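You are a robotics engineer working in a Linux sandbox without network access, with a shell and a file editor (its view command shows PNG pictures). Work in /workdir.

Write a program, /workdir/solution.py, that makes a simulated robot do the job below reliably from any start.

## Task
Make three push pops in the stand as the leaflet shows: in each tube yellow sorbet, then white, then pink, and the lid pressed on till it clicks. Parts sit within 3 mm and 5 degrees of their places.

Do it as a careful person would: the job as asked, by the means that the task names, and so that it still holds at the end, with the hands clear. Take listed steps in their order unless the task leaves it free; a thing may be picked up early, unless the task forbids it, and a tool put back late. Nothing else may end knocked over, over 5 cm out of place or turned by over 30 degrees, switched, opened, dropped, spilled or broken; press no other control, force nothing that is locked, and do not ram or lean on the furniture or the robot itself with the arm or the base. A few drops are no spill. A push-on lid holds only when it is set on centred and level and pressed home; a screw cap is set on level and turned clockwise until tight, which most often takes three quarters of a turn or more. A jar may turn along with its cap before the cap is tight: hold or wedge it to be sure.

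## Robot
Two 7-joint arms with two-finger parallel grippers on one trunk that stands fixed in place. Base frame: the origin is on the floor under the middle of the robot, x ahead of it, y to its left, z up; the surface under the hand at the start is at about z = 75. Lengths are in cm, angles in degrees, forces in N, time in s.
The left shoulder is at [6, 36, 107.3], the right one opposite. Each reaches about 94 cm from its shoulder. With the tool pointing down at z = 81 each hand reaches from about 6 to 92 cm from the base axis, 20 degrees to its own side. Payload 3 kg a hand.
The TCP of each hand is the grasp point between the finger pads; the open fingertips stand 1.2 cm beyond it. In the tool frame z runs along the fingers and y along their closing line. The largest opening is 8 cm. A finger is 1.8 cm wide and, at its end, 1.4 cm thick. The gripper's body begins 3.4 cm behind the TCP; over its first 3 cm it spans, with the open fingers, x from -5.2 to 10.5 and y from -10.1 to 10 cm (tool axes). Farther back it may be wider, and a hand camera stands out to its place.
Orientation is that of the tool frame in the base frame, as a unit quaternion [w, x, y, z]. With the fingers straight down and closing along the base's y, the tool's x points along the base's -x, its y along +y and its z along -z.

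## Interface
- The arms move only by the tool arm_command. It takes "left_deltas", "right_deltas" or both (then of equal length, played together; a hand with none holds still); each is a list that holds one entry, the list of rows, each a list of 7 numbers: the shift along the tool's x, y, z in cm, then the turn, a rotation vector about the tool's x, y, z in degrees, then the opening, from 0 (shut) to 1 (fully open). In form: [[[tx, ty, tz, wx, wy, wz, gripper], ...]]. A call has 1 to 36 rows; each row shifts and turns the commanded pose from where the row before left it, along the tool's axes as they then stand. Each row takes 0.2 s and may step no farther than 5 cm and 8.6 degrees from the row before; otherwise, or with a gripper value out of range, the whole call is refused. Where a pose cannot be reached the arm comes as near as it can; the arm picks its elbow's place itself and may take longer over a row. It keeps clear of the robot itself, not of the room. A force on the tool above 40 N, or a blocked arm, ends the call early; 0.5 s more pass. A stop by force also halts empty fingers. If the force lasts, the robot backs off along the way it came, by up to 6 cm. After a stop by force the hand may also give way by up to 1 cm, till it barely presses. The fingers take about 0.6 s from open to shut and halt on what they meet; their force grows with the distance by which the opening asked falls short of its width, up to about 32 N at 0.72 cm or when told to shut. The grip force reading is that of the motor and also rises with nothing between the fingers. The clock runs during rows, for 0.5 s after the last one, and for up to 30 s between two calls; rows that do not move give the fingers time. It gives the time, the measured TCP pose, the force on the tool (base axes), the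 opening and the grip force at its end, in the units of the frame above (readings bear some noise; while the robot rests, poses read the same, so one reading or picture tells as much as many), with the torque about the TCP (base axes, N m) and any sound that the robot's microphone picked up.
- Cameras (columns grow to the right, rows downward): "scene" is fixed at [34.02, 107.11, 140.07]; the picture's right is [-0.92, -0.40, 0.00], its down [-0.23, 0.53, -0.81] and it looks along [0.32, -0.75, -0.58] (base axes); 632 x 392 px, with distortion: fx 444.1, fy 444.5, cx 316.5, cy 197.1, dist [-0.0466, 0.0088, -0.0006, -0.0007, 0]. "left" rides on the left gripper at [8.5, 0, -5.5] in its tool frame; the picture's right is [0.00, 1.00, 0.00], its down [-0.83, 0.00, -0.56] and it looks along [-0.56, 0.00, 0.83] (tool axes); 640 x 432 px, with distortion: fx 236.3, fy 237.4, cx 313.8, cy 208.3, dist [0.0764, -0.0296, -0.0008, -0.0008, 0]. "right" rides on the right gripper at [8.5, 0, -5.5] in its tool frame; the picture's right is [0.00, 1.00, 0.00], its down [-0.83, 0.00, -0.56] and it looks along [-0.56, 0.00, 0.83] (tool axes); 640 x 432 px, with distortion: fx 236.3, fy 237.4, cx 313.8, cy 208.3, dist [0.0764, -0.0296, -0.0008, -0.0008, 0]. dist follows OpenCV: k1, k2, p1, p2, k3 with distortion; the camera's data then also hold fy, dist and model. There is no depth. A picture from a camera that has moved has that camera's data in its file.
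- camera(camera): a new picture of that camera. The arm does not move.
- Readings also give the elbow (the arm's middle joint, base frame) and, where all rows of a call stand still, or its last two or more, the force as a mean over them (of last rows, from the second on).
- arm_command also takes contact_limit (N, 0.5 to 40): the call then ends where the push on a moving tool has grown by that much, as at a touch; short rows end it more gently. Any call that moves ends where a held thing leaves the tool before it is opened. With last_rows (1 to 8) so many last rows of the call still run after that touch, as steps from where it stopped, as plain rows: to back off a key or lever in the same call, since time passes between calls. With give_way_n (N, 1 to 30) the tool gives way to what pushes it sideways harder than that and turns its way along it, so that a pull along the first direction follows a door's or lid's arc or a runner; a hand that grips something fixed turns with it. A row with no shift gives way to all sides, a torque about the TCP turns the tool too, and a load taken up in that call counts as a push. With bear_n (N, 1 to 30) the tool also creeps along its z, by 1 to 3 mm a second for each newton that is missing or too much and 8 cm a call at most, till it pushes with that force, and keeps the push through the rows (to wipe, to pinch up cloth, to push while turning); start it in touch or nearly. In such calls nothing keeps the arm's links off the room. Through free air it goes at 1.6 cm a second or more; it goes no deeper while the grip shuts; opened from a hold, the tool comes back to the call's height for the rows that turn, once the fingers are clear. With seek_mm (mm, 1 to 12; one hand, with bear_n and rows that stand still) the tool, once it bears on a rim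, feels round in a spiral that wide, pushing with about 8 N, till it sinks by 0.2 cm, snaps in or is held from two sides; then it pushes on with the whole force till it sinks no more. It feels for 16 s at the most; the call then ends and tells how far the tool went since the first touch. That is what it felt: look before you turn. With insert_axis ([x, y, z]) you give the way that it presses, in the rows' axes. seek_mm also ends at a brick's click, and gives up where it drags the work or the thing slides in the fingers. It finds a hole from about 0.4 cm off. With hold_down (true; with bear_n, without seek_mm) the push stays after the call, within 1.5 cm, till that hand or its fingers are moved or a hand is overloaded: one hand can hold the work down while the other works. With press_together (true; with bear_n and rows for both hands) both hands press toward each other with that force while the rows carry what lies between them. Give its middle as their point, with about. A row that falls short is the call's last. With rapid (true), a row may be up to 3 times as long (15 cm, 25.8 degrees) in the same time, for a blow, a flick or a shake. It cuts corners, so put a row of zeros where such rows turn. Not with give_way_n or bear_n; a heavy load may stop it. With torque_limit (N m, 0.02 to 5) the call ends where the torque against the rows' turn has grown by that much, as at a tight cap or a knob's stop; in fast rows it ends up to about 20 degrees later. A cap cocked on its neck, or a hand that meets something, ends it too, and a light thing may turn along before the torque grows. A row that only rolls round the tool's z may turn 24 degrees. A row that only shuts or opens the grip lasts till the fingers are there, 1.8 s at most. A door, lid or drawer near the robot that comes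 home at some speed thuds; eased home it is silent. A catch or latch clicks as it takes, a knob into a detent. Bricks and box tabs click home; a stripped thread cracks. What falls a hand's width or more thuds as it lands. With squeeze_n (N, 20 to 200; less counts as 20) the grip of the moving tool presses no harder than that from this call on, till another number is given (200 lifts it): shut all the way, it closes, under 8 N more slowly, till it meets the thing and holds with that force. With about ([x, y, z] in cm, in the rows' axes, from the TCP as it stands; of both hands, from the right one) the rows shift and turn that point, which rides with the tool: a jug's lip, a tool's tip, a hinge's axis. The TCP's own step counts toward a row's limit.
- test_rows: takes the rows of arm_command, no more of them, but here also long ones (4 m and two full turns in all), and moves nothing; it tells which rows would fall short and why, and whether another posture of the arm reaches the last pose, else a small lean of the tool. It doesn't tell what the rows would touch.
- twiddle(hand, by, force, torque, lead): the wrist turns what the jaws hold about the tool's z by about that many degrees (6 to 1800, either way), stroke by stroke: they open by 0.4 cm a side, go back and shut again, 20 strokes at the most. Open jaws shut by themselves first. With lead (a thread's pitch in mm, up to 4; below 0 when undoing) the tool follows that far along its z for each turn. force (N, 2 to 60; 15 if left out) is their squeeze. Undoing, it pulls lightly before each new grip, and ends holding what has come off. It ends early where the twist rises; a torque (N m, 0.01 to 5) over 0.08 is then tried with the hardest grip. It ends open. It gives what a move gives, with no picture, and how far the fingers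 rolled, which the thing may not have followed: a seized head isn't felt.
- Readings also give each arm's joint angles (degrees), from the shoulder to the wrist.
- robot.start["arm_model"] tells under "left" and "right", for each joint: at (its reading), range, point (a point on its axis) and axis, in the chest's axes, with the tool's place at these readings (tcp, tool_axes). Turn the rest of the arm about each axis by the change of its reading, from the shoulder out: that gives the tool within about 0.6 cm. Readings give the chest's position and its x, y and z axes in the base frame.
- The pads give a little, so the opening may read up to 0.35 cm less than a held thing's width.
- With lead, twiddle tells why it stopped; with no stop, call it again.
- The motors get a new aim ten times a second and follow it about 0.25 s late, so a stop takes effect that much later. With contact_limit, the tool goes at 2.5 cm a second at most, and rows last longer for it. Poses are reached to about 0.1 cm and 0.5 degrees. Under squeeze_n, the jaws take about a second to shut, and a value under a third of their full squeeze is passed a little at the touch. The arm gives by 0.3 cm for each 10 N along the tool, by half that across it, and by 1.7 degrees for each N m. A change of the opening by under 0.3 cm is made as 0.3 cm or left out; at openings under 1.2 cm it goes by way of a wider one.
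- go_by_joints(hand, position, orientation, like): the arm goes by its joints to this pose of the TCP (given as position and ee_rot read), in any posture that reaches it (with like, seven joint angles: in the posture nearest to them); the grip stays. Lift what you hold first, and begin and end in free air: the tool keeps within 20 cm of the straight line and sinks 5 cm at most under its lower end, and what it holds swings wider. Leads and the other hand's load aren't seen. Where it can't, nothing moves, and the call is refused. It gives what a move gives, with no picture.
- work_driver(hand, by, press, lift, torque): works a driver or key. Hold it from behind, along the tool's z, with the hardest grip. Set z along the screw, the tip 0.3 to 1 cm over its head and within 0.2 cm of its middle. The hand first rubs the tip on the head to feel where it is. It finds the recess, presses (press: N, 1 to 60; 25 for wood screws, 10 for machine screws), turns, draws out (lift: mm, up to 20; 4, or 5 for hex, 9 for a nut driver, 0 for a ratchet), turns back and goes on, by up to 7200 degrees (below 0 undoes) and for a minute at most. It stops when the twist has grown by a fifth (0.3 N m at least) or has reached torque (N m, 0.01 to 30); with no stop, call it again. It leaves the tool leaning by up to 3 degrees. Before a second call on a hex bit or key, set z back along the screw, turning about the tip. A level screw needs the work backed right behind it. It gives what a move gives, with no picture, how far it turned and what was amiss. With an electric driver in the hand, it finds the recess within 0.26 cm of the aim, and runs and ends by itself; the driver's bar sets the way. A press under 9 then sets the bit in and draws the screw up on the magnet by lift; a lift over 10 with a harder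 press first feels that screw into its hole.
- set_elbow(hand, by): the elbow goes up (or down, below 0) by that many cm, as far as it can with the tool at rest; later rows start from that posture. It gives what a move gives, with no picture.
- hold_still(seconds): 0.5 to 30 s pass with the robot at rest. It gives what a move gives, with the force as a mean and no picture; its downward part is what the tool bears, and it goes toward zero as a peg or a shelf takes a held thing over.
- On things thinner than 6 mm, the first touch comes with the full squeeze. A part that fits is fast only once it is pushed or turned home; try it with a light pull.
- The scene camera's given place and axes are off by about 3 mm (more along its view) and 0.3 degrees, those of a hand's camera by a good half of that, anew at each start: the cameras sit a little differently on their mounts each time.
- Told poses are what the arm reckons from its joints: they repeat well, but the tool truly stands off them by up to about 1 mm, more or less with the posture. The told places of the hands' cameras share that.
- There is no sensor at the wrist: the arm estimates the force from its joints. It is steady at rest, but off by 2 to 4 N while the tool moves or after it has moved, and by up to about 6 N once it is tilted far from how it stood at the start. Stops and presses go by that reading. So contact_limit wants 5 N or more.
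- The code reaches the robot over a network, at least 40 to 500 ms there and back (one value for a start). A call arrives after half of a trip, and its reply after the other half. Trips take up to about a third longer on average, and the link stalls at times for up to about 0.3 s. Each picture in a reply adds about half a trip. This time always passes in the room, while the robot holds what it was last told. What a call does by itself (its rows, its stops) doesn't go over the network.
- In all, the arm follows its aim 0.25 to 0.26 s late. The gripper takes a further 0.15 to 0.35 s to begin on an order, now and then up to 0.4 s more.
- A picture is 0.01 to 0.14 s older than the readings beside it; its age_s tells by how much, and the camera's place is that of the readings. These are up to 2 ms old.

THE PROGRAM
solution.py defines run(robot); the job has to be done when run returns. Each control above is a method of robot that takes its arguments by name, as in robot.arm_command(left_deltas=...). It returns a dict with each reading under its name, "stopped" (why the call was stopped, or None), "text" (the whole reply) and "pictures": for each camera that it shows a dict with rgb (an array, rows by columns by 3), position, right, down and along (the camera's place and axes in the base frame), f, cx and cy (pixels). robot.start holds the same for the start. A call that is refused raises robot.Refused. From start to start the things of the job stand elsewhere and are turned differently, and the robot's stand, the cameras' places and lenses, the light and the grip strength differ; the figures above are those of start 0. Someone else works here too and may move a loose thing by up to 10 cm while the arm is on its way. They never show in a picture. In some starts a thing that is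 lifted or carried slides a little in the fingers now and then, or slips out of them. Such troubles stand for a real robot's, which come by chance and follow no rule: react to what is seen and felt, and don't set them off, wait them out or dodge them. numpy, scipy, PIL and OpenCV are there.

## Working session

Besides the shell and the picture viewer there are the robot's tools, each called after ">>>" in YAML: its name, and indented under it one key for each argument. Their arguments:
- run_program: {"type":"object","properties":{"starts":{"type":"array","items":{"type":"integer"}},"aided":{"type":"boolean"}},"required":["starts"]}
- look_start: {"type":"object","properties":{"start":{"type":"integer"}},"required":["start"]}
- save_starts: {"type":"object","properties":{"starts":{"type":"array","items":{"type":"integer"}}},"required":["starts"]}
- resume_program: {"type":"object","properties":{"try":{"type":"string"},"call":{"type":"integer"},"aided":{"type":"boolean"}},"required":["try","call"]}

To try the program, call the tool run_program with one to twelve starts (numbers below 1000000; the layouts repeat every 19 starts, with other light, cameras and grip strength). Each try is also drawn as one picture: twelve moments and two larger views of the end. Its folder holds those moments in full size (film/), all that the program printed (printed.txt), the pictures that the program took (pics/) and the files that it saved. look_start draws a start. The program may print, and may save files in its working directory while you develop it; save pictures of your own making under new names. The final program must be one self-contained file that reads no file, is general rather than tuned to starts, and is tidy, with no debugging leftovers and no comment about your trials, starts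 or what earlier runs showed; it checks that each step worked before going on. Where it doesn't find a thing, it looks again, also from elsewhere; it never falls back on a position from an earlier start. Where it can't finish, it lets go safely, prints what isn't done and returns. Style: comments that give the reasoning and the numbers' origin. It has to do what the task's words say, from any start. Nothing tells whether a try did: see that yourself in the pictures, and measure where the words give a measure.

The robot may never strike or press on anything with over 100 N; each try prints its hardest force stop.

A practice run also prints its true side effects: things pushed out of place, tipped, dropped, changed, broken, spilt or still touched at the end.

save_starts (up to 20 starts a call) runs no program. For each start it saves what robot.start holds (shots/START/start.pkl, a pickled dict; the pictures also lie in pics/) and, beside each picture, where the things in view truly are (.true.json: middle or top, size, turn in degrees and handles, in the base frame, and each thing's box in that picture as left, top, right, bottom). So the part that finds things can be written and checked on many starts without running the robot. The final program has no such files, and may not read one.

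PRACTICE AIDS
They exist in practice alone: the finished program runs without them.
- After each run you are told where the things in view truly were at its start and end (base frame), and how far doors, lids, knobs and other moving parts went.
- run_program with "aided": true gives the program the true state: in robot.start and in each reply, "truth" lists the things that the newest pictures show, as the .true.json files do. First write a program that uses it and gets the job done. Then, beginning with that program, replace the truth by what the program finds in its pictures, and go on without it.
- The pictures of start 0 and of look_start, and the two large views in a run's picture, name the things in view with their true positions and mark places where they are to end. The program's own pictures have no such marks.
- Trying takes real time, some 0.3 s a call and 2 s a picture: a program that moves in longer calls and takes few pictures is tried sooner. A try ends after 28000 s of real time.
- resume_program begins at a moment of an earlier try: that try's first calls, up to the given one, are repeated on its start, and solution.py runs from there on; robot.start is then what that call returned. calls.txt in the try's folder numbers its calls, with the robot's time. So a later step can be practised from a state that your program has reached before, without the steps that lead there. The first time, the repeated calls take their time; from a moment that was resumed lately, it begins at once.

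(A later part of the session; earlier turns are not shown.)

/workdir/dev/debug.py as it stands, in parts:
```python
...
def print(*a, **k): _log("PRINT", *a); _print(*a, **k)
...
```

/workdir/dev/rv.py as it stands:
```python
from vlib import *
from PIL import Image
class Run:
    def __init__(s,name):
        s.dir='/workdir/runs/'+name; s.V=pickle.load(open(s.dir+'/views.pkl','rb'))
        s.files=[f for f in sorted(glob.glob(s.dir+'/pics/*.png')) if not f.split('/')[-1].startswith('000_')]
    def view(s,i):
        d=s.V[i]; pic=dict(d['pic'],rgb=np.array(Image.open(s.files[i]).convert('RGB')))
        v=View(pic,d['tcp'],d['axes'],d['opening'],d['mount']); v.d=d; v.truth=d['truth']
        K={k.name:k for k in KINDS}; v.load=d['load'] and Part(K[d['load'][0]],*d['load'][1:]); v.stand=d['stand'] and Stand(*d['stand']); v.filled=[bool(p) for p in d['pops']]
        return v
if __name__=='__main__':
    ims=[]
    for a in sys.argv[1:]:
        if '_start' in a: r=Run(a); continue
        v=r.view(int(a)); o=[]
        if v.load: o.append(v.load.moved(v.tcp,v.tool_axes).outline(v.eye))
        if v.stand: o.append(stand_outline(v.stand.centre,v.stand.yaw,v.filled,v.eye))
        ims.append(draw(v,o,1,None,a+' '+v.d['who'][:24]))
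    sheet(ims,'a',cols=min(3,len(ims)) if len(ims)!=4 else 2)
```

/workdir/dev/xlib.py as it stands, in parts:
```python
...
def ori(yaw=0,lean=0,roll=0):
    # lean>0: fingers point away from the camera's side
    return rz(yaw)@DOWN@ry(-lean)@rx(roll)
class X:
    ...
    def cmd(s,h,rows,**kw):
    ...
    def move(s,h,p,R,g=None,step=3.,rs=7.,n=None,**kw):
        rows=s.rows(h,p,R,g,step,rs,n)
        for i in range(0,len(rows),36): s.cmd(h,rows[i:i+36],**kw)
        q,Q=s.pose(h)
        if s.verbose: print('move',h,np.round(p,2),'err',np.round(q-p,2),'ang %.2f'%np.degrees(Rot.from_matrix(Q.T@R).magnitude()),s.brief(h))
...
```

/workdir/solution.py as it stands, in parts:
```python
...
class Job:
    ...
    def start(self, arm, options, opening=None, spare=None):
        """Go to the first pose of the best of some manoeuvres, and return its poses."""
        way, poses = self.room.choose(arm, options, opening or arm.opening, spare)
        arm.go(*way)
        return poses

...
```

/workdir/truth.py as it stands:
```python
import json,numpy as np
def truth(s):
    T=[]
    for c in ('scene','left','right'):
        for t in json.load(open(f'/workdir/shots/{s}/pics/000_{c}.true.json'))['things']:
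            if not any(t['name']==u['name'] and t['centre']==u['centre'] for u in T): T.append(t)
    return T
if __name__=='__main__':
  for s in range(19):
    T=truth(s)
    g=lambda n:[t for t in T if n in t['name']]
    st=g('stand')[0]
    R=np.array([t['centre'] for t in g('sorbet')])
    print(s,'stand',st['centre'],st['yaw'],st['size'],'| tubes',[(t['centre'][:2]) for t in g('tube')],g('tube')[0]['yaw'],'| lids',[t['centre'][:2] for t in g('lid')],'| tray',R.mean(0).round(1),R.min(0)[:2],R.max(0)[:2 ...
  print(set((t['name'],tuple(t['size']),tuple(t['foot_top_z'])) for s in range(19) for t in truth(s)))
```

```bash
cd /workdir && for r in 008_start1 008_start13 009_start13 010_start13 010_start14 011_start13 011_start14 012_start13 012_start14; do echo "== $r"; cut -c1-330 runs/$r/printed.txt | head -6; done; cat runs/006_start0/printed.txt | cut -c1-400; sed -n '/^def run/,$p' runs/012_start13/solution.py | head -40
```

```text
== 008_start1
move left [59.4  -0.1  77.55] err [0.05 0.01 0.08] ang 0.25 t 9.2 F [-0.1, 1.6, 0.2] w 5.61 gf 0.1
A 4.17/5 4.14/9 4.14/9 4.14/9 4.14/8 4.14/10 4.14/9 4.14/9 4.14/9 4.14/9 4.14/9 4.14/9 4.14/8 4.14/9
B 4.14/7 4.14/9 4.14/9 4.14/8 4.14/10 4.14/9 4.14/9 4.14/9 4.14/9 4.14/9 4.14/9 4.14/9 4.14/8 4.14/9
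C 4.14/9 4.14/9 4.14/9 4.14/9 4.14/10 4.14/9 4.14/9 4.14/9 4.14/9 4.14/9 4.14/10 4.14/9 4.14/9 4.14/9
D 4.14/9 4.14/9 4.14/9 4.14/9 4.14/8 4.14/9 4.14/9 4.14/10 4.14/9 4.14/9 4.14/9 4.14/9 4.14/9 4.14/9
E 4.14/9 4.14/9 4.14/8 4.14/8 4.14/9 4.14/9 4.14/9 4.14/9 4.14/8 4.14/9 4.14/9 4.14/8 4.14/9 4.14/9
== 008_start13
move left [55.9   9.9  77.55] err [-0.03 -0.04  0.01] ang 0.26 t 9.9 F [0.4, -0.6, -0.2] w 5.61 gf 0.0
A 4.16/5 4.16/6 4.14/8 4.16/6 4.16/5 4.16/6 4.16/6 4.16/6 4.16/5 4.16/6 4.16/6 4.16/6 4.16/6 4.16/6
B 4.16/6 4.16/6 4.14/8 4.16/6 4.16/6 4.16/6 4.16/6 4.16/6 4.16/5 4.16/5 4.16/6 4.16/6 4.16/6 4.16/6
C 4.16/6 4.16/6 4.16/6 4.16/6 4.16/6 4.16/6 4.16/6 4.16/5 4.16/6 4.16/5 4.16/6 4.16/5 4.16/6 4.16/5
D 4.16/6 4.14/7 4.16/6 4.16/6 4.16/6 4.16/6 4.16/6 4.16/6 4.16/6 4.16/6 4.16/6 4.16/6 4.16/6 4.16/5
E 4.16/6 4.14/8 4.16/6 4.16/6 4.16/6 4.16/6 4.16/6 4.16/6 4.16/6 4.16/6 4.16/6 4.16/6 4.16/6 4.16/6
== 009_start13
p|A5 4.09/3|B5 3.78/21|C5 4.00/4|D5 4.09/0|A0 4.07/2|B0 4.07/2|C0 4.05/3|D0 4.00/4|A5 4.07/2|B5 3.98/5|C5 3.98/5|D5 3.98/5|A0 4.07/2|B0 4.05/3
r|B5 4.09/2|C5 4.07/2|D5 4.07/0|A5 4.07/0|B0 3.98/0|C0 3.98/0|D0 4.07/0|A0 3.98/0|B5 4.07/0|C5 4.07/0|D5 4.07/0|A5 4.07/0|B0 3.98/0|C0 3.98/0
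p|C5 4.03/4|D5 4.09/2|A5 4.09/2|B5 3.76/20|C0 4.05/2|D0 4.16/0|A0 3.78/22|B0 3.96/4|C5 4.07/1|D5 3.96/4|A5 4.07/1|B5 3.96/4|C0 4.03/2|D0 3.96/5
r|D5 4.09/0|A5 4.09/0|B5 4.09/0|C5 4.09/0|D0 4.09/0|A0 4.00/0|B0 4.00/0|C0 4.00/0|D5 4.09/0|A5 4.09/0|B5 4.09/0|C5 4.09/0|D0 4.09/0|A0 3.98/0
p|A5 3.74/19|B5 4.07/1|C5 4.09/0|D5 4.09/1|A0 4.03/1|B0 3.94/4|C0 3.94/4|D0 4.14/0|A5 4.07/1|B5 4.07/0|C5 4.09/1|D5 4.09/0|A0 4.03/1|B0 3.94/4
r|B5 4.09/2|C5 4.00/0|D5 4.11/0|A5 4.00/0|B0 4.00/0|C0 4.00/0|D0 4.11/0|A0 4.00/0|B5 4.00/0|C5 4.00/0|D5 4.11/0|A5 4.00/0|B0 4.00/0|C0 4.00/0
== 010_start13
p|90 4.05/4|85 4.03/5|80 4.00/6|90 4.05/5|85 4.03/5|80 3.96/8|90 4.03/5|85 4.03/6|80 3.98/8|90 4.03/5|85 4.03/6|80 4.00/6|90 4.05/4|85 4.03/5|80 3.96/7|90 4.03/5|85 4.03/5|80 4.00/6
r|85 3.96/5|80 3.96/5|90 4.00/4|85 3.96/5|80 3.96/5|90 3.98/5|85 3.96/5|80 3.96/6|90 3.98/4|85 3.96/5|80 3.96/6|90 3.98/4|85 3.96/5|80 3.96/6|90 3.98/4|85 3.96/6|80 3.96/6|90 3.98/4
p|80 4.00/6|90 4.05/4|85 4.03/5|80 3.96/7|90 4.03/5|85 4.00/6|80 4.00/6|90 4.05/4|85 4.03/5|80 3.96/7|90 4.03/5|85 4.00/5|80 4.00/6|90 4.05/4|85 4.03/5|80 3.96/7|90 4.03/5|85 4.00/6
r|90 4.03/4|85 3.98/4|80 3.96/5|90 4.00/4|85 3.96/5|80 3.96/6|90 3.98/4|85 3.96/6|80 3.96/6|90 3.98/4|85 3.96/5|80 3.96/6|90 4.00/4|85 3.96/6|80 3.96/6|90 3.98/4|85 3.96/5|80 3.96/6
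p|85 4.03/5|80 4.00/6|90 4.05/4|85 4.03/5|80 4.00/6|90 4.05/4|85 4.03/5|80 3.96/7|90 4.03/5|85 4.00/6|80 4.00/6|90 4.05/4|85 4.03/5|80 3.98/8|90 4.03/5|85 4.00/5|80 4.00/6|90 4.05/3
r|80 3.96/5|90 3.98/4|85 3.81/0|80 3.74/4|90 3.94/0|85 3.85/0|80 3.81/2|90 3.92/0|85 3.85/0|80 3.74/4|90 3.94/0|85 3.85/1|80 3.81/2|90 3.92/0|85 3.85/1|80 3.74/4|90 3.94/0|85 3.85/0
== 010_start14
p|90 3.97/8|85 3.48/24|80 3.86/0|90 3.86/0|85 3.86/0|80 3.86/0|90 3.86/0|85 3.86/0|80 3.86/0|90 3.86/0|85 3.86/0|80 3.86/0|90 3.86/0|85 3.86/0|80 3.86/0|90 3.86/0|85 3.86/0|80 3.86/0
r|85 3.92/8|80 3.60/31|90 3.94/0|85 3.83/0|80 3.83/0|90 3.94/0|85 3.83/0|80 3.83/0|90 3.94/0|85 3.83/0|80 3.83/0|90 3.94/0|85 3.83/0|80 3.83/0|90 3.94/0|85 3.83/0|80 3.83/0|90 3.94/0
p|80 3.94/10|90 3.97/7|85 3.48/25|80 3.80/1|90 3.89/0|85 3.89/0|80 3.80/1|90 3.92/0|85 3.83/1|80 3.83/0|90 3.94/0|85 3.86/0|80 3.68/5|90 3.89/0|85 3.89/0|80 3.80/1|90 3.89/0|85 3.83/1
r|90 3.94/6|85 3.92/7|80 3.33/21|90 3.92/0|85 3.80/0|80 3.80/0|90 3.92/0|85 3.80/0|80 3.80/0|90 3.92/0|85 3.80/0|80 3.80/0|90 3.92/0|85 3.80/0|80 3.80/0|90 3.92/0|85 3.80/0|80 3.80/0
p|85 3.97/7|80 3.97/8|90 4.00/6|85 3.97/7|80 3.97/8|90 4.00/5|85 3.97/8|80 3.97/8|90 4.00/6|85 3.97/7|80 3.97/8|90 4.00/6|85 3.97/7|80 3.97/8|90 4.00/6|85 3.97/8|80 3.97/8|90 4.00/6
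r|80 3.65/34|90 3.92/0|85 3.83/0|80 3.83/0|90 3.92/0|85 3.83/0|80 3.83/0|90 3.92/0|85 3.83/0|80 3.83/0|90 3.92/0|85 3.83/0|80 3.83/0|90 3.92/0|85 3.83/0|80 3.83/0|90 3.92/0|85 3.83/0
== 011_start13
p|110 4.22/0|100 4.07/3|90 4.05/4|110 4.25/0|100 4.09/2|90 4.00/6|110 4.05/4|100 4.07/4|90 4.00/6|110 4.05/4|100 4.25/0|90 4.00/6|110 4.11/1|100 4.05/5|90 4.05/4|110 4.25/0|100 4.07/4|90 4.00/6
r|100 4.03/4|90 4.03/4|110 4.22/0|100 4.03/3|90 4.00/7|110 4.00/3|100 4.03/3|90 4.00/4|110 4.25/0|100 4.07/2|90 3.96/5|110 4.00/4|100 4.20/0|90 3.98/4|110 4.03/4|100 4.20/0|90 4.03/4|110 4.22/0
p|90 4.05/4|110 4.05/4|100 4.25/0|90 4.03/4|110 4.27/0|100 4.09/3|90 4.00/6|110 4.05/4|100 4.25/0|90 4.03/6|110 4.20/0|100 4.05/4|90 4.03/5|110 4.11/2|100 4.07/2|90 4.05/5|110 4.25/0|100 4.07/3
r|110 4.03/4|100 4.03/4|90 4.00/7|110 4.18/0|100 4.18/0|90 3.87/0
p|100 4.05/4|90 4.03/5|110 4.20/0|100 4.07/3|90 3.98/6|110 4.22/0|100 4.22/0|90 4.00/6|110 4.22/0|100 4.07/4|90 3.98/6|110 4.22/0|100 4.07/4|90 3.98/6|110 4.05/4|100 4.09/3|90 3.98/6|110 4.33/0
r|90 3.67/22
== 011_start14
p|110 4.09/0|100 4.00/0|90 3.83/6|110 4.12/0|100 4.03/0|90 4.03/0
r|100 3.45/18
p|90 3.97/8|110 4.12/2|100 3.57/22
r|110 4.00/5|100 4.06/3|90 3.97/4|110 4.12/2|100 3.97/6|90 3.97/5|110 3.80/28
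p|100 3.57/23
r|90 3.36/18
== 012_start13
P 14/1 3/5 5/5 5/4 | 9/2 0/4 0/4 0/4 | 5/5 3/4 3/5 5/4 | 0/4 0/4 0/4 0/4 | 3/4 3/4 3/4 3/5 | 11/1 0/4 0/4 0/4 |
Q 16/1 16/1 16/1 16/1 | 16/0 14/1 14/1 14/1 | 16/1 16/1 16/0 16/1 | 14/1 14/2 14/1 14/1 | 16/1 16/1 16/1 16/1 | 14/1 14/1 14/1 14/0 |
X 27/0 27/0 27/0 27/0 | 25/0 9/2 9/2 9/2 | 9/2 27/0 27/0 27/0 | 9/1 9/2 9/1 9/2 | 27/0 27/0 27/0 27/0 | 9/2 9/2 9/2 9/2 |
Y 27/0 27/0 27/0 27/0 | 25/0 29/0 29/0 29/0 | 29/0 27/0 27/0 27/0 | 27/0 29/0 29/0 29/0 | 27/0 27/0 27/0 27/0 | 29/0 29/0 29/0 29/0 |
Z 11/2 11/2 11/1 11/2 | 36/0 14/1 14/1 14/1 | 14/1 11/2 11/2 11/2 | 11/2 14/0 14/1 14/2 | 14/1 11/2 11/2 11/2 | 14/2 14/0 14/1 14/1 |
== 012_start14
P 0/6 0/6 0/6 0/6 | 9/2 6/0 6/0 6/0 | 9/2 0/6 0/5 0/6 | -3/5 -3/4 -3/4 -3/4 | 0/6 0/5 0/6 0/6 | 12/0 12/0 12/0 12/0 |
Q 15/1 15/1 15/1 15/2 | 15/1 12/1 15/0 15/0 | 12/1 15/2 15/1 15/1 | 0/4 0/4 0/4 0/4 | 15/1 15/1 15/1 15/1 | 12/0 12/0 12/0 12/0 |
X 9/2 9/2 9/2 9/3 | 26/0 6/2 26/0 26/0 | 26/0 9/3 9/3 9/2 | 29/0 29/0 29/0 29/0 | 9/3 9/3 9/3 9/2 | 3/0 3/0 3/0 3/0 |
Y 29/0 29/0 29/0 29/0 | 26/0 26/0 26/0 26/0 | 26/0 29/0 29/0 29/0 | 35/0 29/0 29/0 29/0 | 29/0 29/0 29/0 29/0 | 32/0 32/0 32/0 32/0 |
Z 12/2 12/1 12/2 12/2 | 35/0 12/1 35/0 35/0 | 35/0 12/1 12/2 12/1 | 35/0 12/1 12/1 12/1 | 12/2 12/1 15/2 15/2 | 32/0 32/0 32/0 32/0 |
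   TRUTH push pop lid [77.2, 41.9, 75.7] 82.0 0 [75.0, 76.3]
   TRUTH push pop lid [77.2, 41.9, 75.7] 82.0 0 [75.0, 76.3]
   TRUTH push pop lid [77.2, 41.9, 75.7] 82.0 0 [75.0, 76.3]
   TRUTH push pop lid [77.2, 41.9, 75.7] 82.0 0 [75.0, 76.3]
   TEXT ["stopped in row 3 (left hand): the force on the tool changed by as much as was asked; the commanded pose now lies on the row's line"] []
move left [77.2 41.9 76.5] err [ 0.12 -0.22  1.4 ] ang 0.26 t 61.3 F [-1.6, -0.9, 0.9] w 7.41 gf 0.0
   TRUTH push pop lid [77.2, 41.9, 75.7] 82.0 0 [75.0, 76.3]
grip 0 t 63.4 F [-0.8, -0.3, -0.2] w 0.0 gf 25.1
def run(robot):
    x=X(robot); L='left'
    T=robot.start['truth']
    x.move('right',[45,-25,105],ori(0))
    W=[t for t in T if 'passion' in t['name'] or 'rasp' in t['name']]
    Rr=ori(W[0]['yaw']+90)
    x.move(L,[*W[0]['centre'][:2],100],Rr,g=5.6/8)
    z=lambda w,dz=0:[0,0,dz,0,0,0,w/8]
    S={'P':[4.10],'Q':[4.14],'X':[4.30,4.12],'Y':[4.30,4.16],'Z':[4.38,4.18]}
    out={k:[] for k in S}
    for i,t in enumerate(W):
        p=t['centre'][:2]
        x.move(L,[*p,82],Rr); x.move(L,[*p,82],Rr); x.move(L,[*p,77.55],Rr,step=1)
        for n in range(20):
            k='PQXYZ'[(n+i)%5]
            for w in S[k]: r=x.cmd(L,[z(w)])
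            out[k].append('%d/%.0f'%(round(r['left_gripper_width']*100-400),r['left_grip_force']))
            x.cmd(L,[z(5.6)])
            if r['left_grip_force']>14: break
        for k in S: out[k].append('|')
        for k in range(3): x.move(L,[*p,82],Rr)
    for k in S: print(k,*out[k])
```

```bash
cd /workdir && grep -E "LOOK|cannot" runs/019_start1/log.txt | sed -n '14,32p' | cut -c1-150; grep -E "LOOK|cannot" runs/019_start2/log.txt | sed -n '10,60p' | grep -v survey | awk 'NR%2' | cut -c1-150; python3 -c "
import sys; sys.path.insert(0,'.')
from truth import truth
for n in (1,2,13,14):
  print([(t['name'][:7],t['size']) for t in truth(n) if 'sorbet' in t['name']][:3])"; sed -n '1,60p' dev/xlib.py
```

```text
  66.1 LOOK 13 regrasp_tube<fetch<add [50.28 72.62 89.45] yaw 40 lean -48 j -27 51 -19 70 10 109 -7
  75.2 LOOK 14 put_tube<add<make_pops [53.26 20.14 96.37] yaw -62 lean 42 j 39 -4 -23 146 78 29 -115
  83.1 LOOK 15 check_pop<add<make_pops [53.21 20.19 95.55] yaw -63 lean 42 j 38 -3 -22 146 80 29 -117
  86.5 LOOK 16 sight<take<fetch [64.94 54.94 85.38] yaw 8 lean 0 j 24 40 -45 110 38 47 -34
  89.4 LOOK 17 sight<take<fetch [64.94 54.86 82.28] yaw 8 lean 0 j 22 43 -42 109 40 44 -35
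  97.4 LOOK 18 take<fetch<add [64.89 54.84 85.43] yaw 8 lean 0 j 24 39 -44 110 37 46 -33
 100.5 LOOK 19 regrasp_tube<fetch<add [48.79 71.22 84.81] yaw 40 lean 0 j 14 36 -54 124 45 42 -30
 110.5 LOOK 20 regrasp_tube<fetch<add [50.29 72.5  89.51] yaw 40 lean -48 j -12 59 -43 68 26 113 -17
 119.0 LOOK 21 put_tube<add<make_pops [55.27 27.06 96.15] yaw -47 lean 42 j 90 -32 -88 155 0 -2 -53
 127.1 LOOK 22 check_pop<add<make_pops [55.27 27.17 95.36] yaw -47 lean 42 j 92 -33 -91 155 -2 -3 -54
 130.2 LOOK 23 sight<take<fetch [63.97 61.94 85.44] yaw 8 lean 0 j 122 -38 -144 107 -31 45 2
 132.9 LOOK 24 sight<take<fetch [64.17 61.93 82.29] yaw 8 lean 0 j 122 -43 -143 106 -36 44 6
 140.7 LOOK 25 take<fetch<add [64.19 61.99 85.49] yaw 8 lean 0 j 120 -40 -140 106 -34 47 4
 143.8 LOOK 26 regrasp_tube<fetch<add [49.37 68.33 84.77] yaw 37 lean 1 j 106 -25 -144 129 -27 33 19
 154.8 LOOK 27 regrasp_tube<fetch<add [50.37 69.31 89.41] yaw 37 lean -48 j 114 -54 -137 77 -24 109 17
 163.4 LOOK 28 put_tube<add<make_pops [57.54 34.39 95.96] yaw -47 lean 42 j 85 -44 -98 148 -34 8 -37
 171.3 LOOK 29 check_pop<add<make_pops [57.8  34.31 95.32] yaw -48 lean 42 j 87 -44 -99 148 -34 7 -38
 176.5 LOOK 30 sight<take<fetch [53.31  3.37 84.48] yaw -45 lean 0 j 157 -46 -120 118 -55 50 24
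 177.8 LOOK 31 sight<take<fetch [53.28  3.33 80.02] yaw -45 lean 0 j 157 -55 -120 116 -65 52 29
  45.7 LOOK 9 sight<take<fetch [68.46 55.32 85.22] yaw -18 lean 0 j -12 34 -5 103 4 42 -37
  56.5 LOOK 11 take<fetch<add [68.66 55.47 85.4 ] yaw -18 lean 0 j -13 35 -5 103 4 43 -37
  70.1 LOOK 13 regrasp_tube<fetch<add [50.6  66.19 89.42] yaw 34 lean -48 j -22 43 -15 83 7 104 -6
  87.2 LOOK 15 check_pop<add<make_pops [47.96 35.97 95.3 ] yaw -90 lean 42 j 12 -4 -26 144 45 61 -134
  94.5 LOOK 17 sight<take<fetch [66.31 48.84 82.36] yaw -18 lean 0 j 12 40 -29 103 38 55 -57
 104.9 LOOK 19 regrasp_tube<fetch<add [49.27 55.5  84.67] yaw 24 lean -0 j 30 20 -51 141 32 30 -22
 125.6 LOOK 21 put_tube<add<make_pops [54.38 35.33 96.04] yaw -150 lean 37 j 35 23 -45 111 27 90 -171
 139.2 LOOK 23 sight<take<fetch [70.74 62.15 85.26] yaw -18 lean 0 j 21 61 -58 88 56 64 -68
 149.5 LOOK 25 take<fetch<add [70.98 62.22 85.39] yaw -18 lean 0 j 21 61 -58 87 56 64 -68
 162.6 LOOK 27 regrasp_tube<fetch<add [53.81 66.08 89.44] yaw 32 lean -48 j 4 66 -59 71 37 117 -24
 180.8 LOOK 29 check_pop<add<make_pops [63.09 35.65 95.55] yaw -105 lean 42 j 30 31 -48 105 56 88 -144
 187.6 LOOK 31 sight<take<fetch [53.66  3.62 80.07] yaw -30 lean 0 j 83 45 -49 117 52 42 -29
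 194.7 LOOK 33 sight_stand<put_round<add [47.98 35.48 95.75] yaw -90 lean 0 j 126 20 -124 150 25 45 -108
 201.1 LOOK 35 check_pop<add<make_pops [48.03 35.48 96.52] yaw -90 lean 0 j 126 22 -124 149 25 46 -108
 205.4 LOOK 37 sight<take<fetch [56.01 -2.65 84.3 ] yaw -45 lean 0 j 84 48 -51 106 47 51 -35
 211.1 LOOK 39 take<fetch<add [56.33 -2.62 84.58] yaw -45 lean 0 j 82 47 -50 105 46 51 -35
 215.7 LOOK 41 sight_stand<put_round<add [55.54 35.84 92.95] yaw -90 lean 0 j 74 13 -74 137 19 41 -104
 221.7 LOOK 43 check_pop<add<make_pops [55.42 29.7  98.24] yaw -90 lean 0 j 104 14 -97 134 18 49 -96
 226.4 LOOK 45 sight<take<fetch [59.1  -9.11 80.01] yaw -45 lean 0 j 77 60 -47 87 50 56 -30
 238.9 LOOK 47 sight_stand<put_round<add [63.   35.61 95.99] yaw -90 lean 0 j 62 25 -65 120 29 52 -110
 244.8 LOOK 49 check_pop<add<make_pops [63.05 35.61 96.6 ] yaw -90 lean -0 j 63 25 -66 120 29 53 -109
 248.6 LOOK 51 sight<take<fetch [59.64  6.63 84.25] yaw -30 lean 0 j 80 48 -56 110 52 52 -33
 254.1 LOOK 53 take<fetch<add [59.8   6.57 84.56] yaw -30 lean 0 j 80 48 -56 110 52 52 -33
[('passion', [4.2, 4.2, 2.2]), ('coconut', [4.2, 4.2, 2.2]), ('raspber', [4.2, 4.2, 2.2])]
[('passion', [4.2, 4.2, 2.2]), ('coconut', [4.2, 4.2, 2.2]), ('raspber', [4.2, 4.2, 2.2])]
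[('passion', [4.2, 4.2, 2.2]), ('coconut', [4.2, 4.2, 2.2]), ('raspber', [4.2, 4.2, 2.2])]
[('passion', [4.2, 4.2, 2.2]), ('coconut', [4.2, 4.2, 2.2]), ('raspber', [4.2, 4.2, 2.2])]
import numpy as np, cv2, pickle, time
from scipy.spatial.transform import Rotation as Rot
def quat2R(q): return Rot.from_quat([q[1],q[2],q[3],q[0]]).as_matrix()
def R2quat(R):
    q=Rot.from_matrix(R).as_quat(); return [float(q[3]),float(q[0]),float(q[1]),float(q[2])]
def rz(a): return Rot.from_euler('z',a,degrees=True).as_matrix()
def ry(a): return Rot.from_euler('y',a,degrees=True).as_matrix()
def rx(a): return Rot.from_euler('x',a,degrees=True).as_matrix()
DOWN=np.diag([-1.,1,-1])
def ori(yaw=0,lean=0,roll=0):
    # lean>0: fingers point away from the camera's side
    return rz(yaw)@DOWN@ry(-lean)@rx(roll)
class X:
    verbose=False
    def __init__(s,robot):
        s.r=robot; s.last=robot.start; s.g={'left':1.,'right':1.}; s.n=0; s.log=[]; s.c={h:s.pose(h) for h in s.g}
    def pose(s,h): return np.array(s.last[h+'_position']),quat2R(s.last[h+'_ee_rot'])
    def rows(s,h,p,R,g=None,step=3.,rs=7.,n=None):
        p0,R0=s.c[h]; p=np.array(p,float)
        if g is not None: s.g[h]=g
        w=Rot.from_matrix(R0.T@R).as_rotvec()
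        n=n or max(1,int(np.ceil(max(np.linalg.norm(p-p0)/step,np.degrees(np.linalg.norm(w))/rs))))
        out=[]
        for i in range(n):
            Ri=R0@Rot.from_rotvec(w*i/n).as_matrix()
            out.append([*(Ri.T@(p-p0)/n),*np.degrees(w/n),s.g[h]])
        return [[float(v) for v in r] for r in out]
    def cmd(s,h,rows,**kw):
        s.last=s.r.arm_command(**{h+'_deltas':[rows]},**kw)
        p,R=s.c[h]
        for r in rows: p=p+R@np.array(r[:3]); R=R@Rot.from_rotvec(np.radians(r[3:6])).as_matrix()
        s.c[h]=(p,R)
        if s.last['stopped'] or 'bear_n' in kw: s.c[h]=s.pose(h)
        known=('stops so','time','left_','right_','chest','left joints','right joints')
        ex=[l for l in s.last['text'].split('\n') if not l.startswith(known)]
        if ex and s.verbose: print('   TEXT',[e[:130] for e in ex],[k for k in s.last if not k.startswith(known+('stopped','text','truth','pictures'))])
        return s.last
    def move(s,h,p,R,g=None,step=3.,rs=7.,n=None,**kw):
        rows=s.rows(h,p,R,g,step,rs,n)
        for i in range(0,len(rows),36): s.cmd(h,rows[i:i+36],**kw)
        q,Q=s.pose(h)
        if s.verbose: print('move',h,np.round(p,2),'err',np.round(q-p,2),'ang %.2f'%np.degrees(Rot.from_matrix(Q.T@R).magnitude()),s.brief(h))
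    def brief(s,h):
        l=s.last
        return 't %.1f F %s w %s gf %s'%(l['time'],l[h+'_ft_force'],l[h+'_gripper_width'],l[h+'_grip_force'])
    def grip(s,h,g,n=1,**kw):
        s.g[h]=g; s.cmd(h,[[0,0,0,0,0,0,g]]*n,**kw); print('grip',g,s.brief(h))
    def pic(s,c,tag):
        r=s.r.camera(camera=c); p=r['pictures'][c]
        d=dict(tag=tag,cam=c,pic=p,truth=r.get('truth'),state={k:v for k,v in s.last.items() if k not in('pictures','truth')},reply={k:v for k,v in r.items() if k not in('pictures','truth')})
        pickle.dump(d,open('x_%s.pkl'%tag,'wb')); s.truth=r.get('truth'); return p

    def near(s,name,p):
        T=[t for t in s.truth if name in t['name']]
        t=min(T,key=lambda t:np.linalg.norm(np.array(t['centre'])-p)); print('   TRUTH',t['name'],t['centre'],t['yaw'],t['tilt'],t['foot_top_z']); return t
```

```bash
cd /workdir && cat > dev/e10.py <<'E'
def run(robot):
    x=X(robot); L='left'
    T=robot.start['truth']
    x.move('right',[45,-30,105],ori(0))
    W=[t for t in T if 'sorbet' in t['name']]
    y0=W[0]['yaw']; y0=y0+90*round((-40-y0)/90)
    x.move(L,[*W[0]['centre'][:2],100],ori(y0),g=5.6/8)
    z=lambda w,dz=0:[0,0,dz,0,0,0,w/8]
    for i,t in enumerate(W):
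        p=t['centre'][:2]; off=i*2.8; Rr=ori(y0+off)
        x.move(L,[*p,82],Rr); x.move(L,[*p,82],Rr); x.move(L,[*p,77.55],Rr,step=1)
        out=[]
        for rep in range(3):
            for aim in (4.20,4.16,4.12,4.08,4.04,4.0):
                r=x.cmd(L,[z(aim)])
                out.append('%d:%d/%.1f'%(round(aim*100-400),round(r['left_gripper_width']*100-400),r['left_grip_force']))
                x.cmd(L,[z(5.0 if rep else 5.6)])
                if r['left_grip_force']>2: break
            out.append('|')
        print(t['name'][0],'%.0f'%off,*out)
        x.cmd(L,[z(5.6)])
        x.move(L,[*p,82],Rr)
E
cat dev/xlib.py dev/e10.py > solution.py
```

```text
(no output)
```

>>> run_program:
  starts: [1,14]
  aided: true

```text
start 1: the program ran to its end; ended at 332 s after 273 calls; force stops 0; side effects: none; picture: runs/020_start1/film.png
truly, at the start (base frame, cm): push pop stand middle [55.5, 27.2, 78.9], turned -107.0 degrees; push pop tube middle [60.6, 61.6, 78.0], turned -83.0 degrees; passion fruit sorbet round middle [53.4, 3.5, 76.5], turned -120.0 degrees; coconut sorbet round middle [59.4, -0.1, 76.5], turned -120.0 degrees; raspberry sorbet round middle [65.5, -3.6, 76.5], turned -120.0 degrees; push pop tube middle [61.5, 54.4, 78.0], turned -83.0 degrees; passion fruit sorbet round middle [49.9, -2.6, 76.5], turned -120.0 degrees; coconut sorbet round middle [55.9, -6.1, 76.5], turned -120.0 degrees; raspberry sorbet round middle [61.9, -9.6, 76.5], turned -120.0 degrees; push pop tube middle [62.5, 47.3, 78.0], turned -83.0 degrees; passion fruit sorbet round middle [46.3, -8.6, 76.5], turned -120.0 degrees; coconut sorbet round middle [52.4, -12.1, 76.5], turned -120.0 degrees; raspberry sorbet round middle [58.4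, -15.7, 76.5], turned -120.0 degrees; push pop lid middle [76.4, 38.8, 75.7], turned 4.0 degrees; push pop lid middle [69.8, 26.6, 75.7], turned -114.0 degrees; push pop lid middle [73.8, 16.1, 75.7], turned 109.0 degrees
truly, at the end (base frame, cm): push pop stand middle [55.5, 27.2, 78.9], turned -107.0 degrees; push pop tube middle [60.6, 61.6, 78.0], turned -83.0 degrees; passion fruit sorbet round middle [53.4, 3.6, 76.5], turned -120.0 degrees; coconut sorbet round middle [59.4, 0.0, 76.5], turned -120.0 degrees; raspberry sorbet round middle [65.5, -3.4, 76.5], turned -120.0 degrees; push pop tube middle [61.5, 54.4, 78.0], turned -83.0 degrees; passion fruit sorbet round middle [49.9, -2.5, 76.5], turned -121.0 degrees; coconut sorbet round middle [55.9, -6.0, 76.5], turned -120.0 degrees; raspberry sorbet round middle [62.0, -9.5, 76.5], turned -117.0 degrees; push pop tube middle [62.5, 47.3, 78.0], turned -83.0 degrees; passion fruit sorbet round middle [46.3, -8.5, 76.5], turned -120.0 degrees; coconut sorbet round middle [52.4, -12.0, 76.5], turned -120.0 degrees; raspberry sorbet round middle [58.4, -15.6, 76.5], turned -120.0 degrees; push pop lid middle [76.4, 38.8, 75.7], turned 4.0 degrees; push pop lid middle [69.8, 26.6, 75.7], turned -114.0 degrees; push pop lid middle [73.8, 16.1, 75.7], turned 109.0 degrees
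p 0 20:20/0.4 16:20/0.1 12:14/1.2 8:11/2.3 | 20:20/0.1 16:20/0.1 12:14/0.9 8:11/2.5 | 20:20/0.1 16:20/0.0 12:14/1.3 8:11/1.9 4:8/2.3 |
c 3 20:20/0.1 16:20/0.0 12:17/2.8 | 20:20/0.7 16:20/0.3 12:17/2.4 | 20:20/0.5 16:20/0.6 12:17/2.4 |
r 6 20:17/0.3 16:17/0.0 12:11/1.2 8:-1/3.7 | 20:17/0.1 16:17/0.0 12:11/1.5 8:-1/4.0 | 20:17/0.2 16:17/0.0 12:11/0.8 8:-1/4.4 |
p 8 20:17/0.1 16:17/0.0 12:11/1.3 8:-1/5.5 | 20:17/0.0 16:17/0.1 12:11/1.3 8:-1/4.9 | 20:17/0.0 16:17/0.1 12:11/1.2 8:-1/4.5 |
c 11 20:17/0.1 16:17/0.1 12:11/1.3 8:11/0.2 4:11/2.9 | 20:20/0.0 16:20/0.1 12:11/0.6 8:11/0.1 4:11/2.7 | 20:20/0.1 16:20/0.0 12:11/0.2 8:11/0.3 4:11/2.6 |
r 14 20:20/0.1 16:20/0.0 12:14/0.7 8:8/1.6 4:-4/3.5 | 20:23/0.1 16:14/0.0 12:14/0.0 8:8/2.0 4:-7/3.3 | 20:23/0.0 16:14/0.1 12:14/0.1 8:8/1.5 4:-4/4.5 |
p 17 20:23/0.0 16:17/0.4 12:2/4.5 | 20:20/0.1 16:20/0.0 12:14/0.4 8:8/2.0 4:8/2.6 | 20:17/0.0 16:17/0.1 12:11/1.2 8:2/5.1 |
c 20 20:20/0.2 16:20/0.1 12:17/2.3 | 20:20/0.1 16:20/0.4 12:17/2.8 | 20:20/0.4 16:20/0.3 12:17/2.6 |
r 22 20:20/0.0 16:20/0.1 12:14/1.0 8:-1/4.0 | 20:20/0.0 16:20/0.1 12:14/0.5 8:8/1.9 4:2/0.0 0:2/0.6 | 20:23/0.1 16:14/0.1 12:14/0.0 8:5/0.3 4:5/0.1 0:5/0.0 |

start 14: the program ran to its end; ended at 364 s after 267 calls; force stops 0; side effects: none; picture: runs/020_start14/film.png
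truly, at the start (base frame, cm): push pop stand middle [52.4, 32.3, 78.9], turned 25.0 degrees; push pop tube middle [55.5, 68.5, 78.0], turned -86.0 degrees; passion fruit sorbet round middle [47.6, 4.9, 76.5], turned -82.0 degrees; coconut sorbet round middle [54.6, 5.9, 76.5], turned -82.0 degrees; raspberry sorbet round middle [61.5, 6.9, 76.5], turned -82.0 degrees; push pop tube middle [56.0, 61.3, 78.0], turned -86.0 degrees; passion fruit sorbet round middle [48.6, -2.0, 76.5], turned -82.0 degrees; coconut sorbet round middle [55.5, -1.0, 76.5], turned -82.0 degrees; raspberry sorbet round middle [62.5, 0.0, 76.5], turned -82.0 degrees; push pop tube middle [56.4, 54.1, 78.0], turned -86.0 degrees; passion fruit sorbet round middle [49.6, -8.9, 76.5], turned -82.0 degrees; coconut sorbet round middle [56.5, -8.0, 76.5], turned -82.0 degrees; raspberry sorbet round middle [63.5, -7.0, 76.5], turned -82.0 degrees; push pop lid middle [70.2, 45.6, 75.7], turned -91.0 degrees; push pop lid middle [75.7, 34.9, 75.7], turned -132.0 degrees; push pop lid middle [75.2, 24.3, 75.7], turned 120.0 degrees
truly, at the end (base frame, cm): push pop stand middle [52.4, 32.3, 78.9], turned 25.0 degrees; push pop tube middle [55.5, 68.5, 78.0], turned -86.0 degrees; passion fruit sorbet round middle [47.6, 4.9, 76.5], turned -82.0 degrees; coconut sorbet round middle [54.5, 5.9, 76.5], turned -82.0 degrees; raspberry sorbet round middle [61.5, 6.9, 76.5], turned -82.0 degrees; push pop tube middle [56.0, 61.3, 78.0], turned -86.0 degrees; passion fruit sorbet round middle [48.6, -2.1, 76.5], turned -85.0 degrees; coconut sorbet round middle [55.5, -1.1, 76.5], turned -82.0 degrees; raspberry sorbet round middle [62.5, 0.0, 76.5], turned -82.0 degrees; push pop tube middle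 [56.4, 54.1, 78.0], turned -86.0 degrees; passion fruit sorbet round middle [49.6, -8.9, 76.5], turned -82.0 degrees; coconut sorbet round middle [56.4, -8.0, 76.5], turned -82.0 degrees; raspberry sorbet round middle [63.5, -7.0, 76.5], turned -82.0 degrees; push pop lid middle [70.2, 45.6, 75.7], turned -91.0 degrees; push pop lid middle [75.7, 34.9, 75.7], turned -132.0 degrees; push pop lid middle [75.2, 24.3, 75.7], turned 120.0 degrees
p 0 20:21/0.3 16:21/0.0 12:12/1.4 8:9/2.9 | 20:21/0.0 16:21/0.2 12:12/1.6 8:9/2.3 | 20:21/0.3 16:21/0.1 12:12/1.5 8:9/2.6 |
c 3 20:21/0.2 16:21/0.0 12:18/2.9 | 20:18/0.9 16:21/0.2 12:18/3.4 | 20:18/0.4 16:21/0.5 12:18/3.1 |
r 6 20:18/0.4 16:18/0.0 12:12/0.9 8:-3/4.4 | 20:18/0.4 16:18/0.1 12:12/1.2 8:-3/4.3 | 20:18/0.6 16:18/0.1 12:12/1.2 8:-3/4.6 |
p 8 20:15/0.2 16:15/0.0 12:15/0.0 8:9/1.3 4:6/2.1 | 20:15/0.1 16:15/0.0 12:15/0.0 8:9/1.1 4:-6/6.0 | 20:15/0.1 16:15/0.1 12:15/0.1 8:9/1.1 4:-6/5.6 |
c 11 20:26/0.1 16:15/0.1 12:15/0.0 8:12/2.7 | 20:21/0.1 16:21/0.1 12:12/0.2 8:12/0.0 4:12/4.0 | 20:21/0.1 16:21/0.1 12:12/0.4 8:12/0.1 4:12/3.1 |
r 14 20:21/0.0 16:21/0.0 12:12/0.1 8:-6/4.1 | 20:23/0.1 16:15/0.7 12:15/0.3 8:9/0.7 4:-6/4.4 | 20:23/0.0 16:15/0.4 12:15/0.1 8:6/0.6 4:-6/4.2 |
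p 17 20:23/0.2 16:15/1.5 12:18/0.6 8:12/0.9 4:6/2.7 | 20:18/0.4 16:18/0.1 12:12/1.9 8:0/6.4 | 20:18/0.2 16:18/0.1 12:12/0.9 8:0/5.7 |
c 20 20:18/0.1 16:18/0.0 12:18/2.7 | 20:18/0.7 16:18/0.1 12:18/3.2 | 20:18/0.8 16:18/0.1 12:18/3.2 |
r 22 20:18/0.6 16:18/0.4 12:12/1.1 8:-3/4.3 | 20:18/0.7 16:21/0.2 12:12/0.7 8:0/4.7 | 20:18/0.6 16:21/0.3 12:12/1.0 8:-3/4.7 |
```

```bash
cd /workdir && sed -n '/^def run/,$p' runs/008_start13/solution.py | head -30; cut -c1-200 runs/008_start14/printed.txt; sed -n '/^def run/,$p' runs/009_start13/solution.py | tail -12;  cut -c1-250 runs/009_start1/printed.txt
```

```text
def run(robot):
    x=X(robot); L='left'
    T=robot.start['truth']
    x.move('right',[45,-25,105],ori(0))
    W=sorted([t for t in T if 'coconut' in t['name']],key=lambda t:-t['centre'][1])
    p=W[0]['centre'][:2]; Rr=ori(W[0]['yaw']+90)
    x.move(L,[*p,100],Rr,g=5.6/8)
    x.move(L,[*p,81],Rr); x.move(L,[*p,77.55],Rr,step=1,contact_limit=10)
    z=lambda w,dz=0:[0,0,dz,0,0,0,w/8]
    S={'A':[[z(4.0)]],
       'B':[[z(4.45)],[z(4.0)]],
       'C':[[z(4.0,.03),z(4.0,-.03),z(4.0,.03),z(4.0,-.03)]],
       'D':[[z(w,.03*(-1)**i) for i,w in enumerate([5.2,4.8,4.4,4.0,4.0,4.0])]],
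       'E':[[z(w) for w in (5.2,4.8,4.4,4.0)]]}
    out={k:[] for k in S}
    for n in range(14):
        for k,calls in S.items():
            for rows in calls: r=x.cmd(L,rows)
            a='%.2f/%.0f'%(r['left_gripper_width'],r['left_grip_force'])
            r=robot.hold_still(seconds=.5)
            if abs(r['left_grip_force']-float(a.split('/')[1]))>2: a+='>%.2f/%.0f'%(r['left_gripper_width'],r['left_grip_force'])
            x.cmd(L,[z(5.6)]); out[k].append(a)
    for k in S: print(k,*out[k])
move left [54.6   5.9  77.55] err [ 0.02  0.07 -0.02] ang 0.26 t 8.9 F [-1.3, -1.8, -1.1] w 5.6 gf 0.1
A 4.12/12 4.12/12 4.12/11 4.12/11 4.12/11 4.12/12 4.12/12 4.12/11 4.12/12 4.12/12 4.12/11 4.12/11 4.12/11 4.12/11
B 4.12/12 4.12/11 4.12/12 4.12/12 4.12/12 4.12/11 4.12/12 4.12/12 4.12/12 4.12/12 4.12/12 4.12/11 4.12/12 4.12/11
C 4.12/11 4.12/11 4.12/11 4.12/11 4.12/11 4.12/11 4.12/11 4.12/11 4.12/11 4.12/11 4.12/11 4.12/12 4.12/11 4.12/11
D 4.12/11 4.12/11 4.12/11 4.12/12 4.12/11 4.12/11 4.12/12 4.12/12 4.12/11 4.12/11 4.12/11 4.12/11 4.12/11 4.12/11
E 4.15/8 4.12/12 4.12/12 4.12/12 4.12/12 4.12/11 4.12/12 4.12/12 4.12/11 4.12/11 4.12/12 4.12/12 4.12/11 4.12/11
       'D':lambda a:[[z(w,.03*(-1)**i) for i,w in enumerate([5.2,4.8,4.42,4.42,4.42,4.42,4.3,4.2,4.1,a,a,a])]]}
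    for i,t in enumerate(W):
        p=t['centre'][:2]
        x.move(L,[*p,82],Rr); x.move(L,[*p,82],Rr); x.move(L,[*p,77.55],Rr,step=1)
        out=[]
        for n in range(14):
            k='ABCD'[(n+i)%4]; aim=[4.05,4.0][(n//4)%2]
            for rows in S[k](aim): r=x.cmd(L,rows)
            out.append('%s%d %.2f/%.0f'%(k,round(aim*100-400),r['left_gripper_width'],r['left_grip_force']))
            x.cmd(L,[z(5.6)])
        print(t['name'][0],*out,sep='|')
        for k in range(3): x.move(L,[*p,82],Rr)
p|A5 4.08/2|B5 3.72/22|C5 4.08/1|D5 4.08/0|A0 4.05/2|B0 3.96/5|C0 3.96/4|D0 3.93/4|A5 4.08/1|B5 4.05/0|C5 4.08/1|D5 3.96/5|A0 3.93/5|B0 3.93/5
r|B5 4.11/2|C5 3.99/4|D5 3.99/5|A5 3.99/4|B0 4.05/3|C0 4.05/2|D0 3.99/4|A0 4.08/2|B5 3.99/5|C5 3.99/4|D5 3.99/4|A5 3.99/5|B0 4.05/2|C0 4.05/3
p|C5 4.11/3|D5 4.08/0|A5 4.08/0|B5 3.96/5|C0 3.93/5|D0 4.14/0|A0 3.93/5|B0 3.93/5|C5 4.08/1|D5 4.08/0|A5 3.96/4|B5 4.08/1|C0 4.02/2|D0 3.93/5
r|D5 3.99/4|A5 4.08/2|B5 3.99/4|C5 4.05/0|D0 3.96/0|A0 3.96/1|B0 3.99/0|C0 3.99/0|D5 4.08/0|A5 4.08/0|B5 4.08/0|C5 4.08/0|D0 4.08/0|A0 3.99/0
p|A5 4.02/5|B5 4.08/3|C5 4.02/0|D5 4.14/0|A0 4.02/0|B0 4.02/0|C0 4.02/0|D0 4.14/0|A5 4.02/0|B5 4.02/0|C5 4.02/0|D5 4.14/0|A0 4.02/0|B0 4.02/0
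r|B5 4.08/2|C5 3.99/4|D5 4.11/1|A5 3.99/4|B0 4.05/2|C0 4.05/3|D0 3.99/4|A0 4.08/2|B5 3.99/4|C5 3.99/4|D5 3.99/4|A5 3.99/4|B0 4.08/2|C0 4.05/3
```

```bash
cd /workdir/dev && python3 rv.py 019_start1 15 29 34 35 36 43
```

```text
(no output)
```

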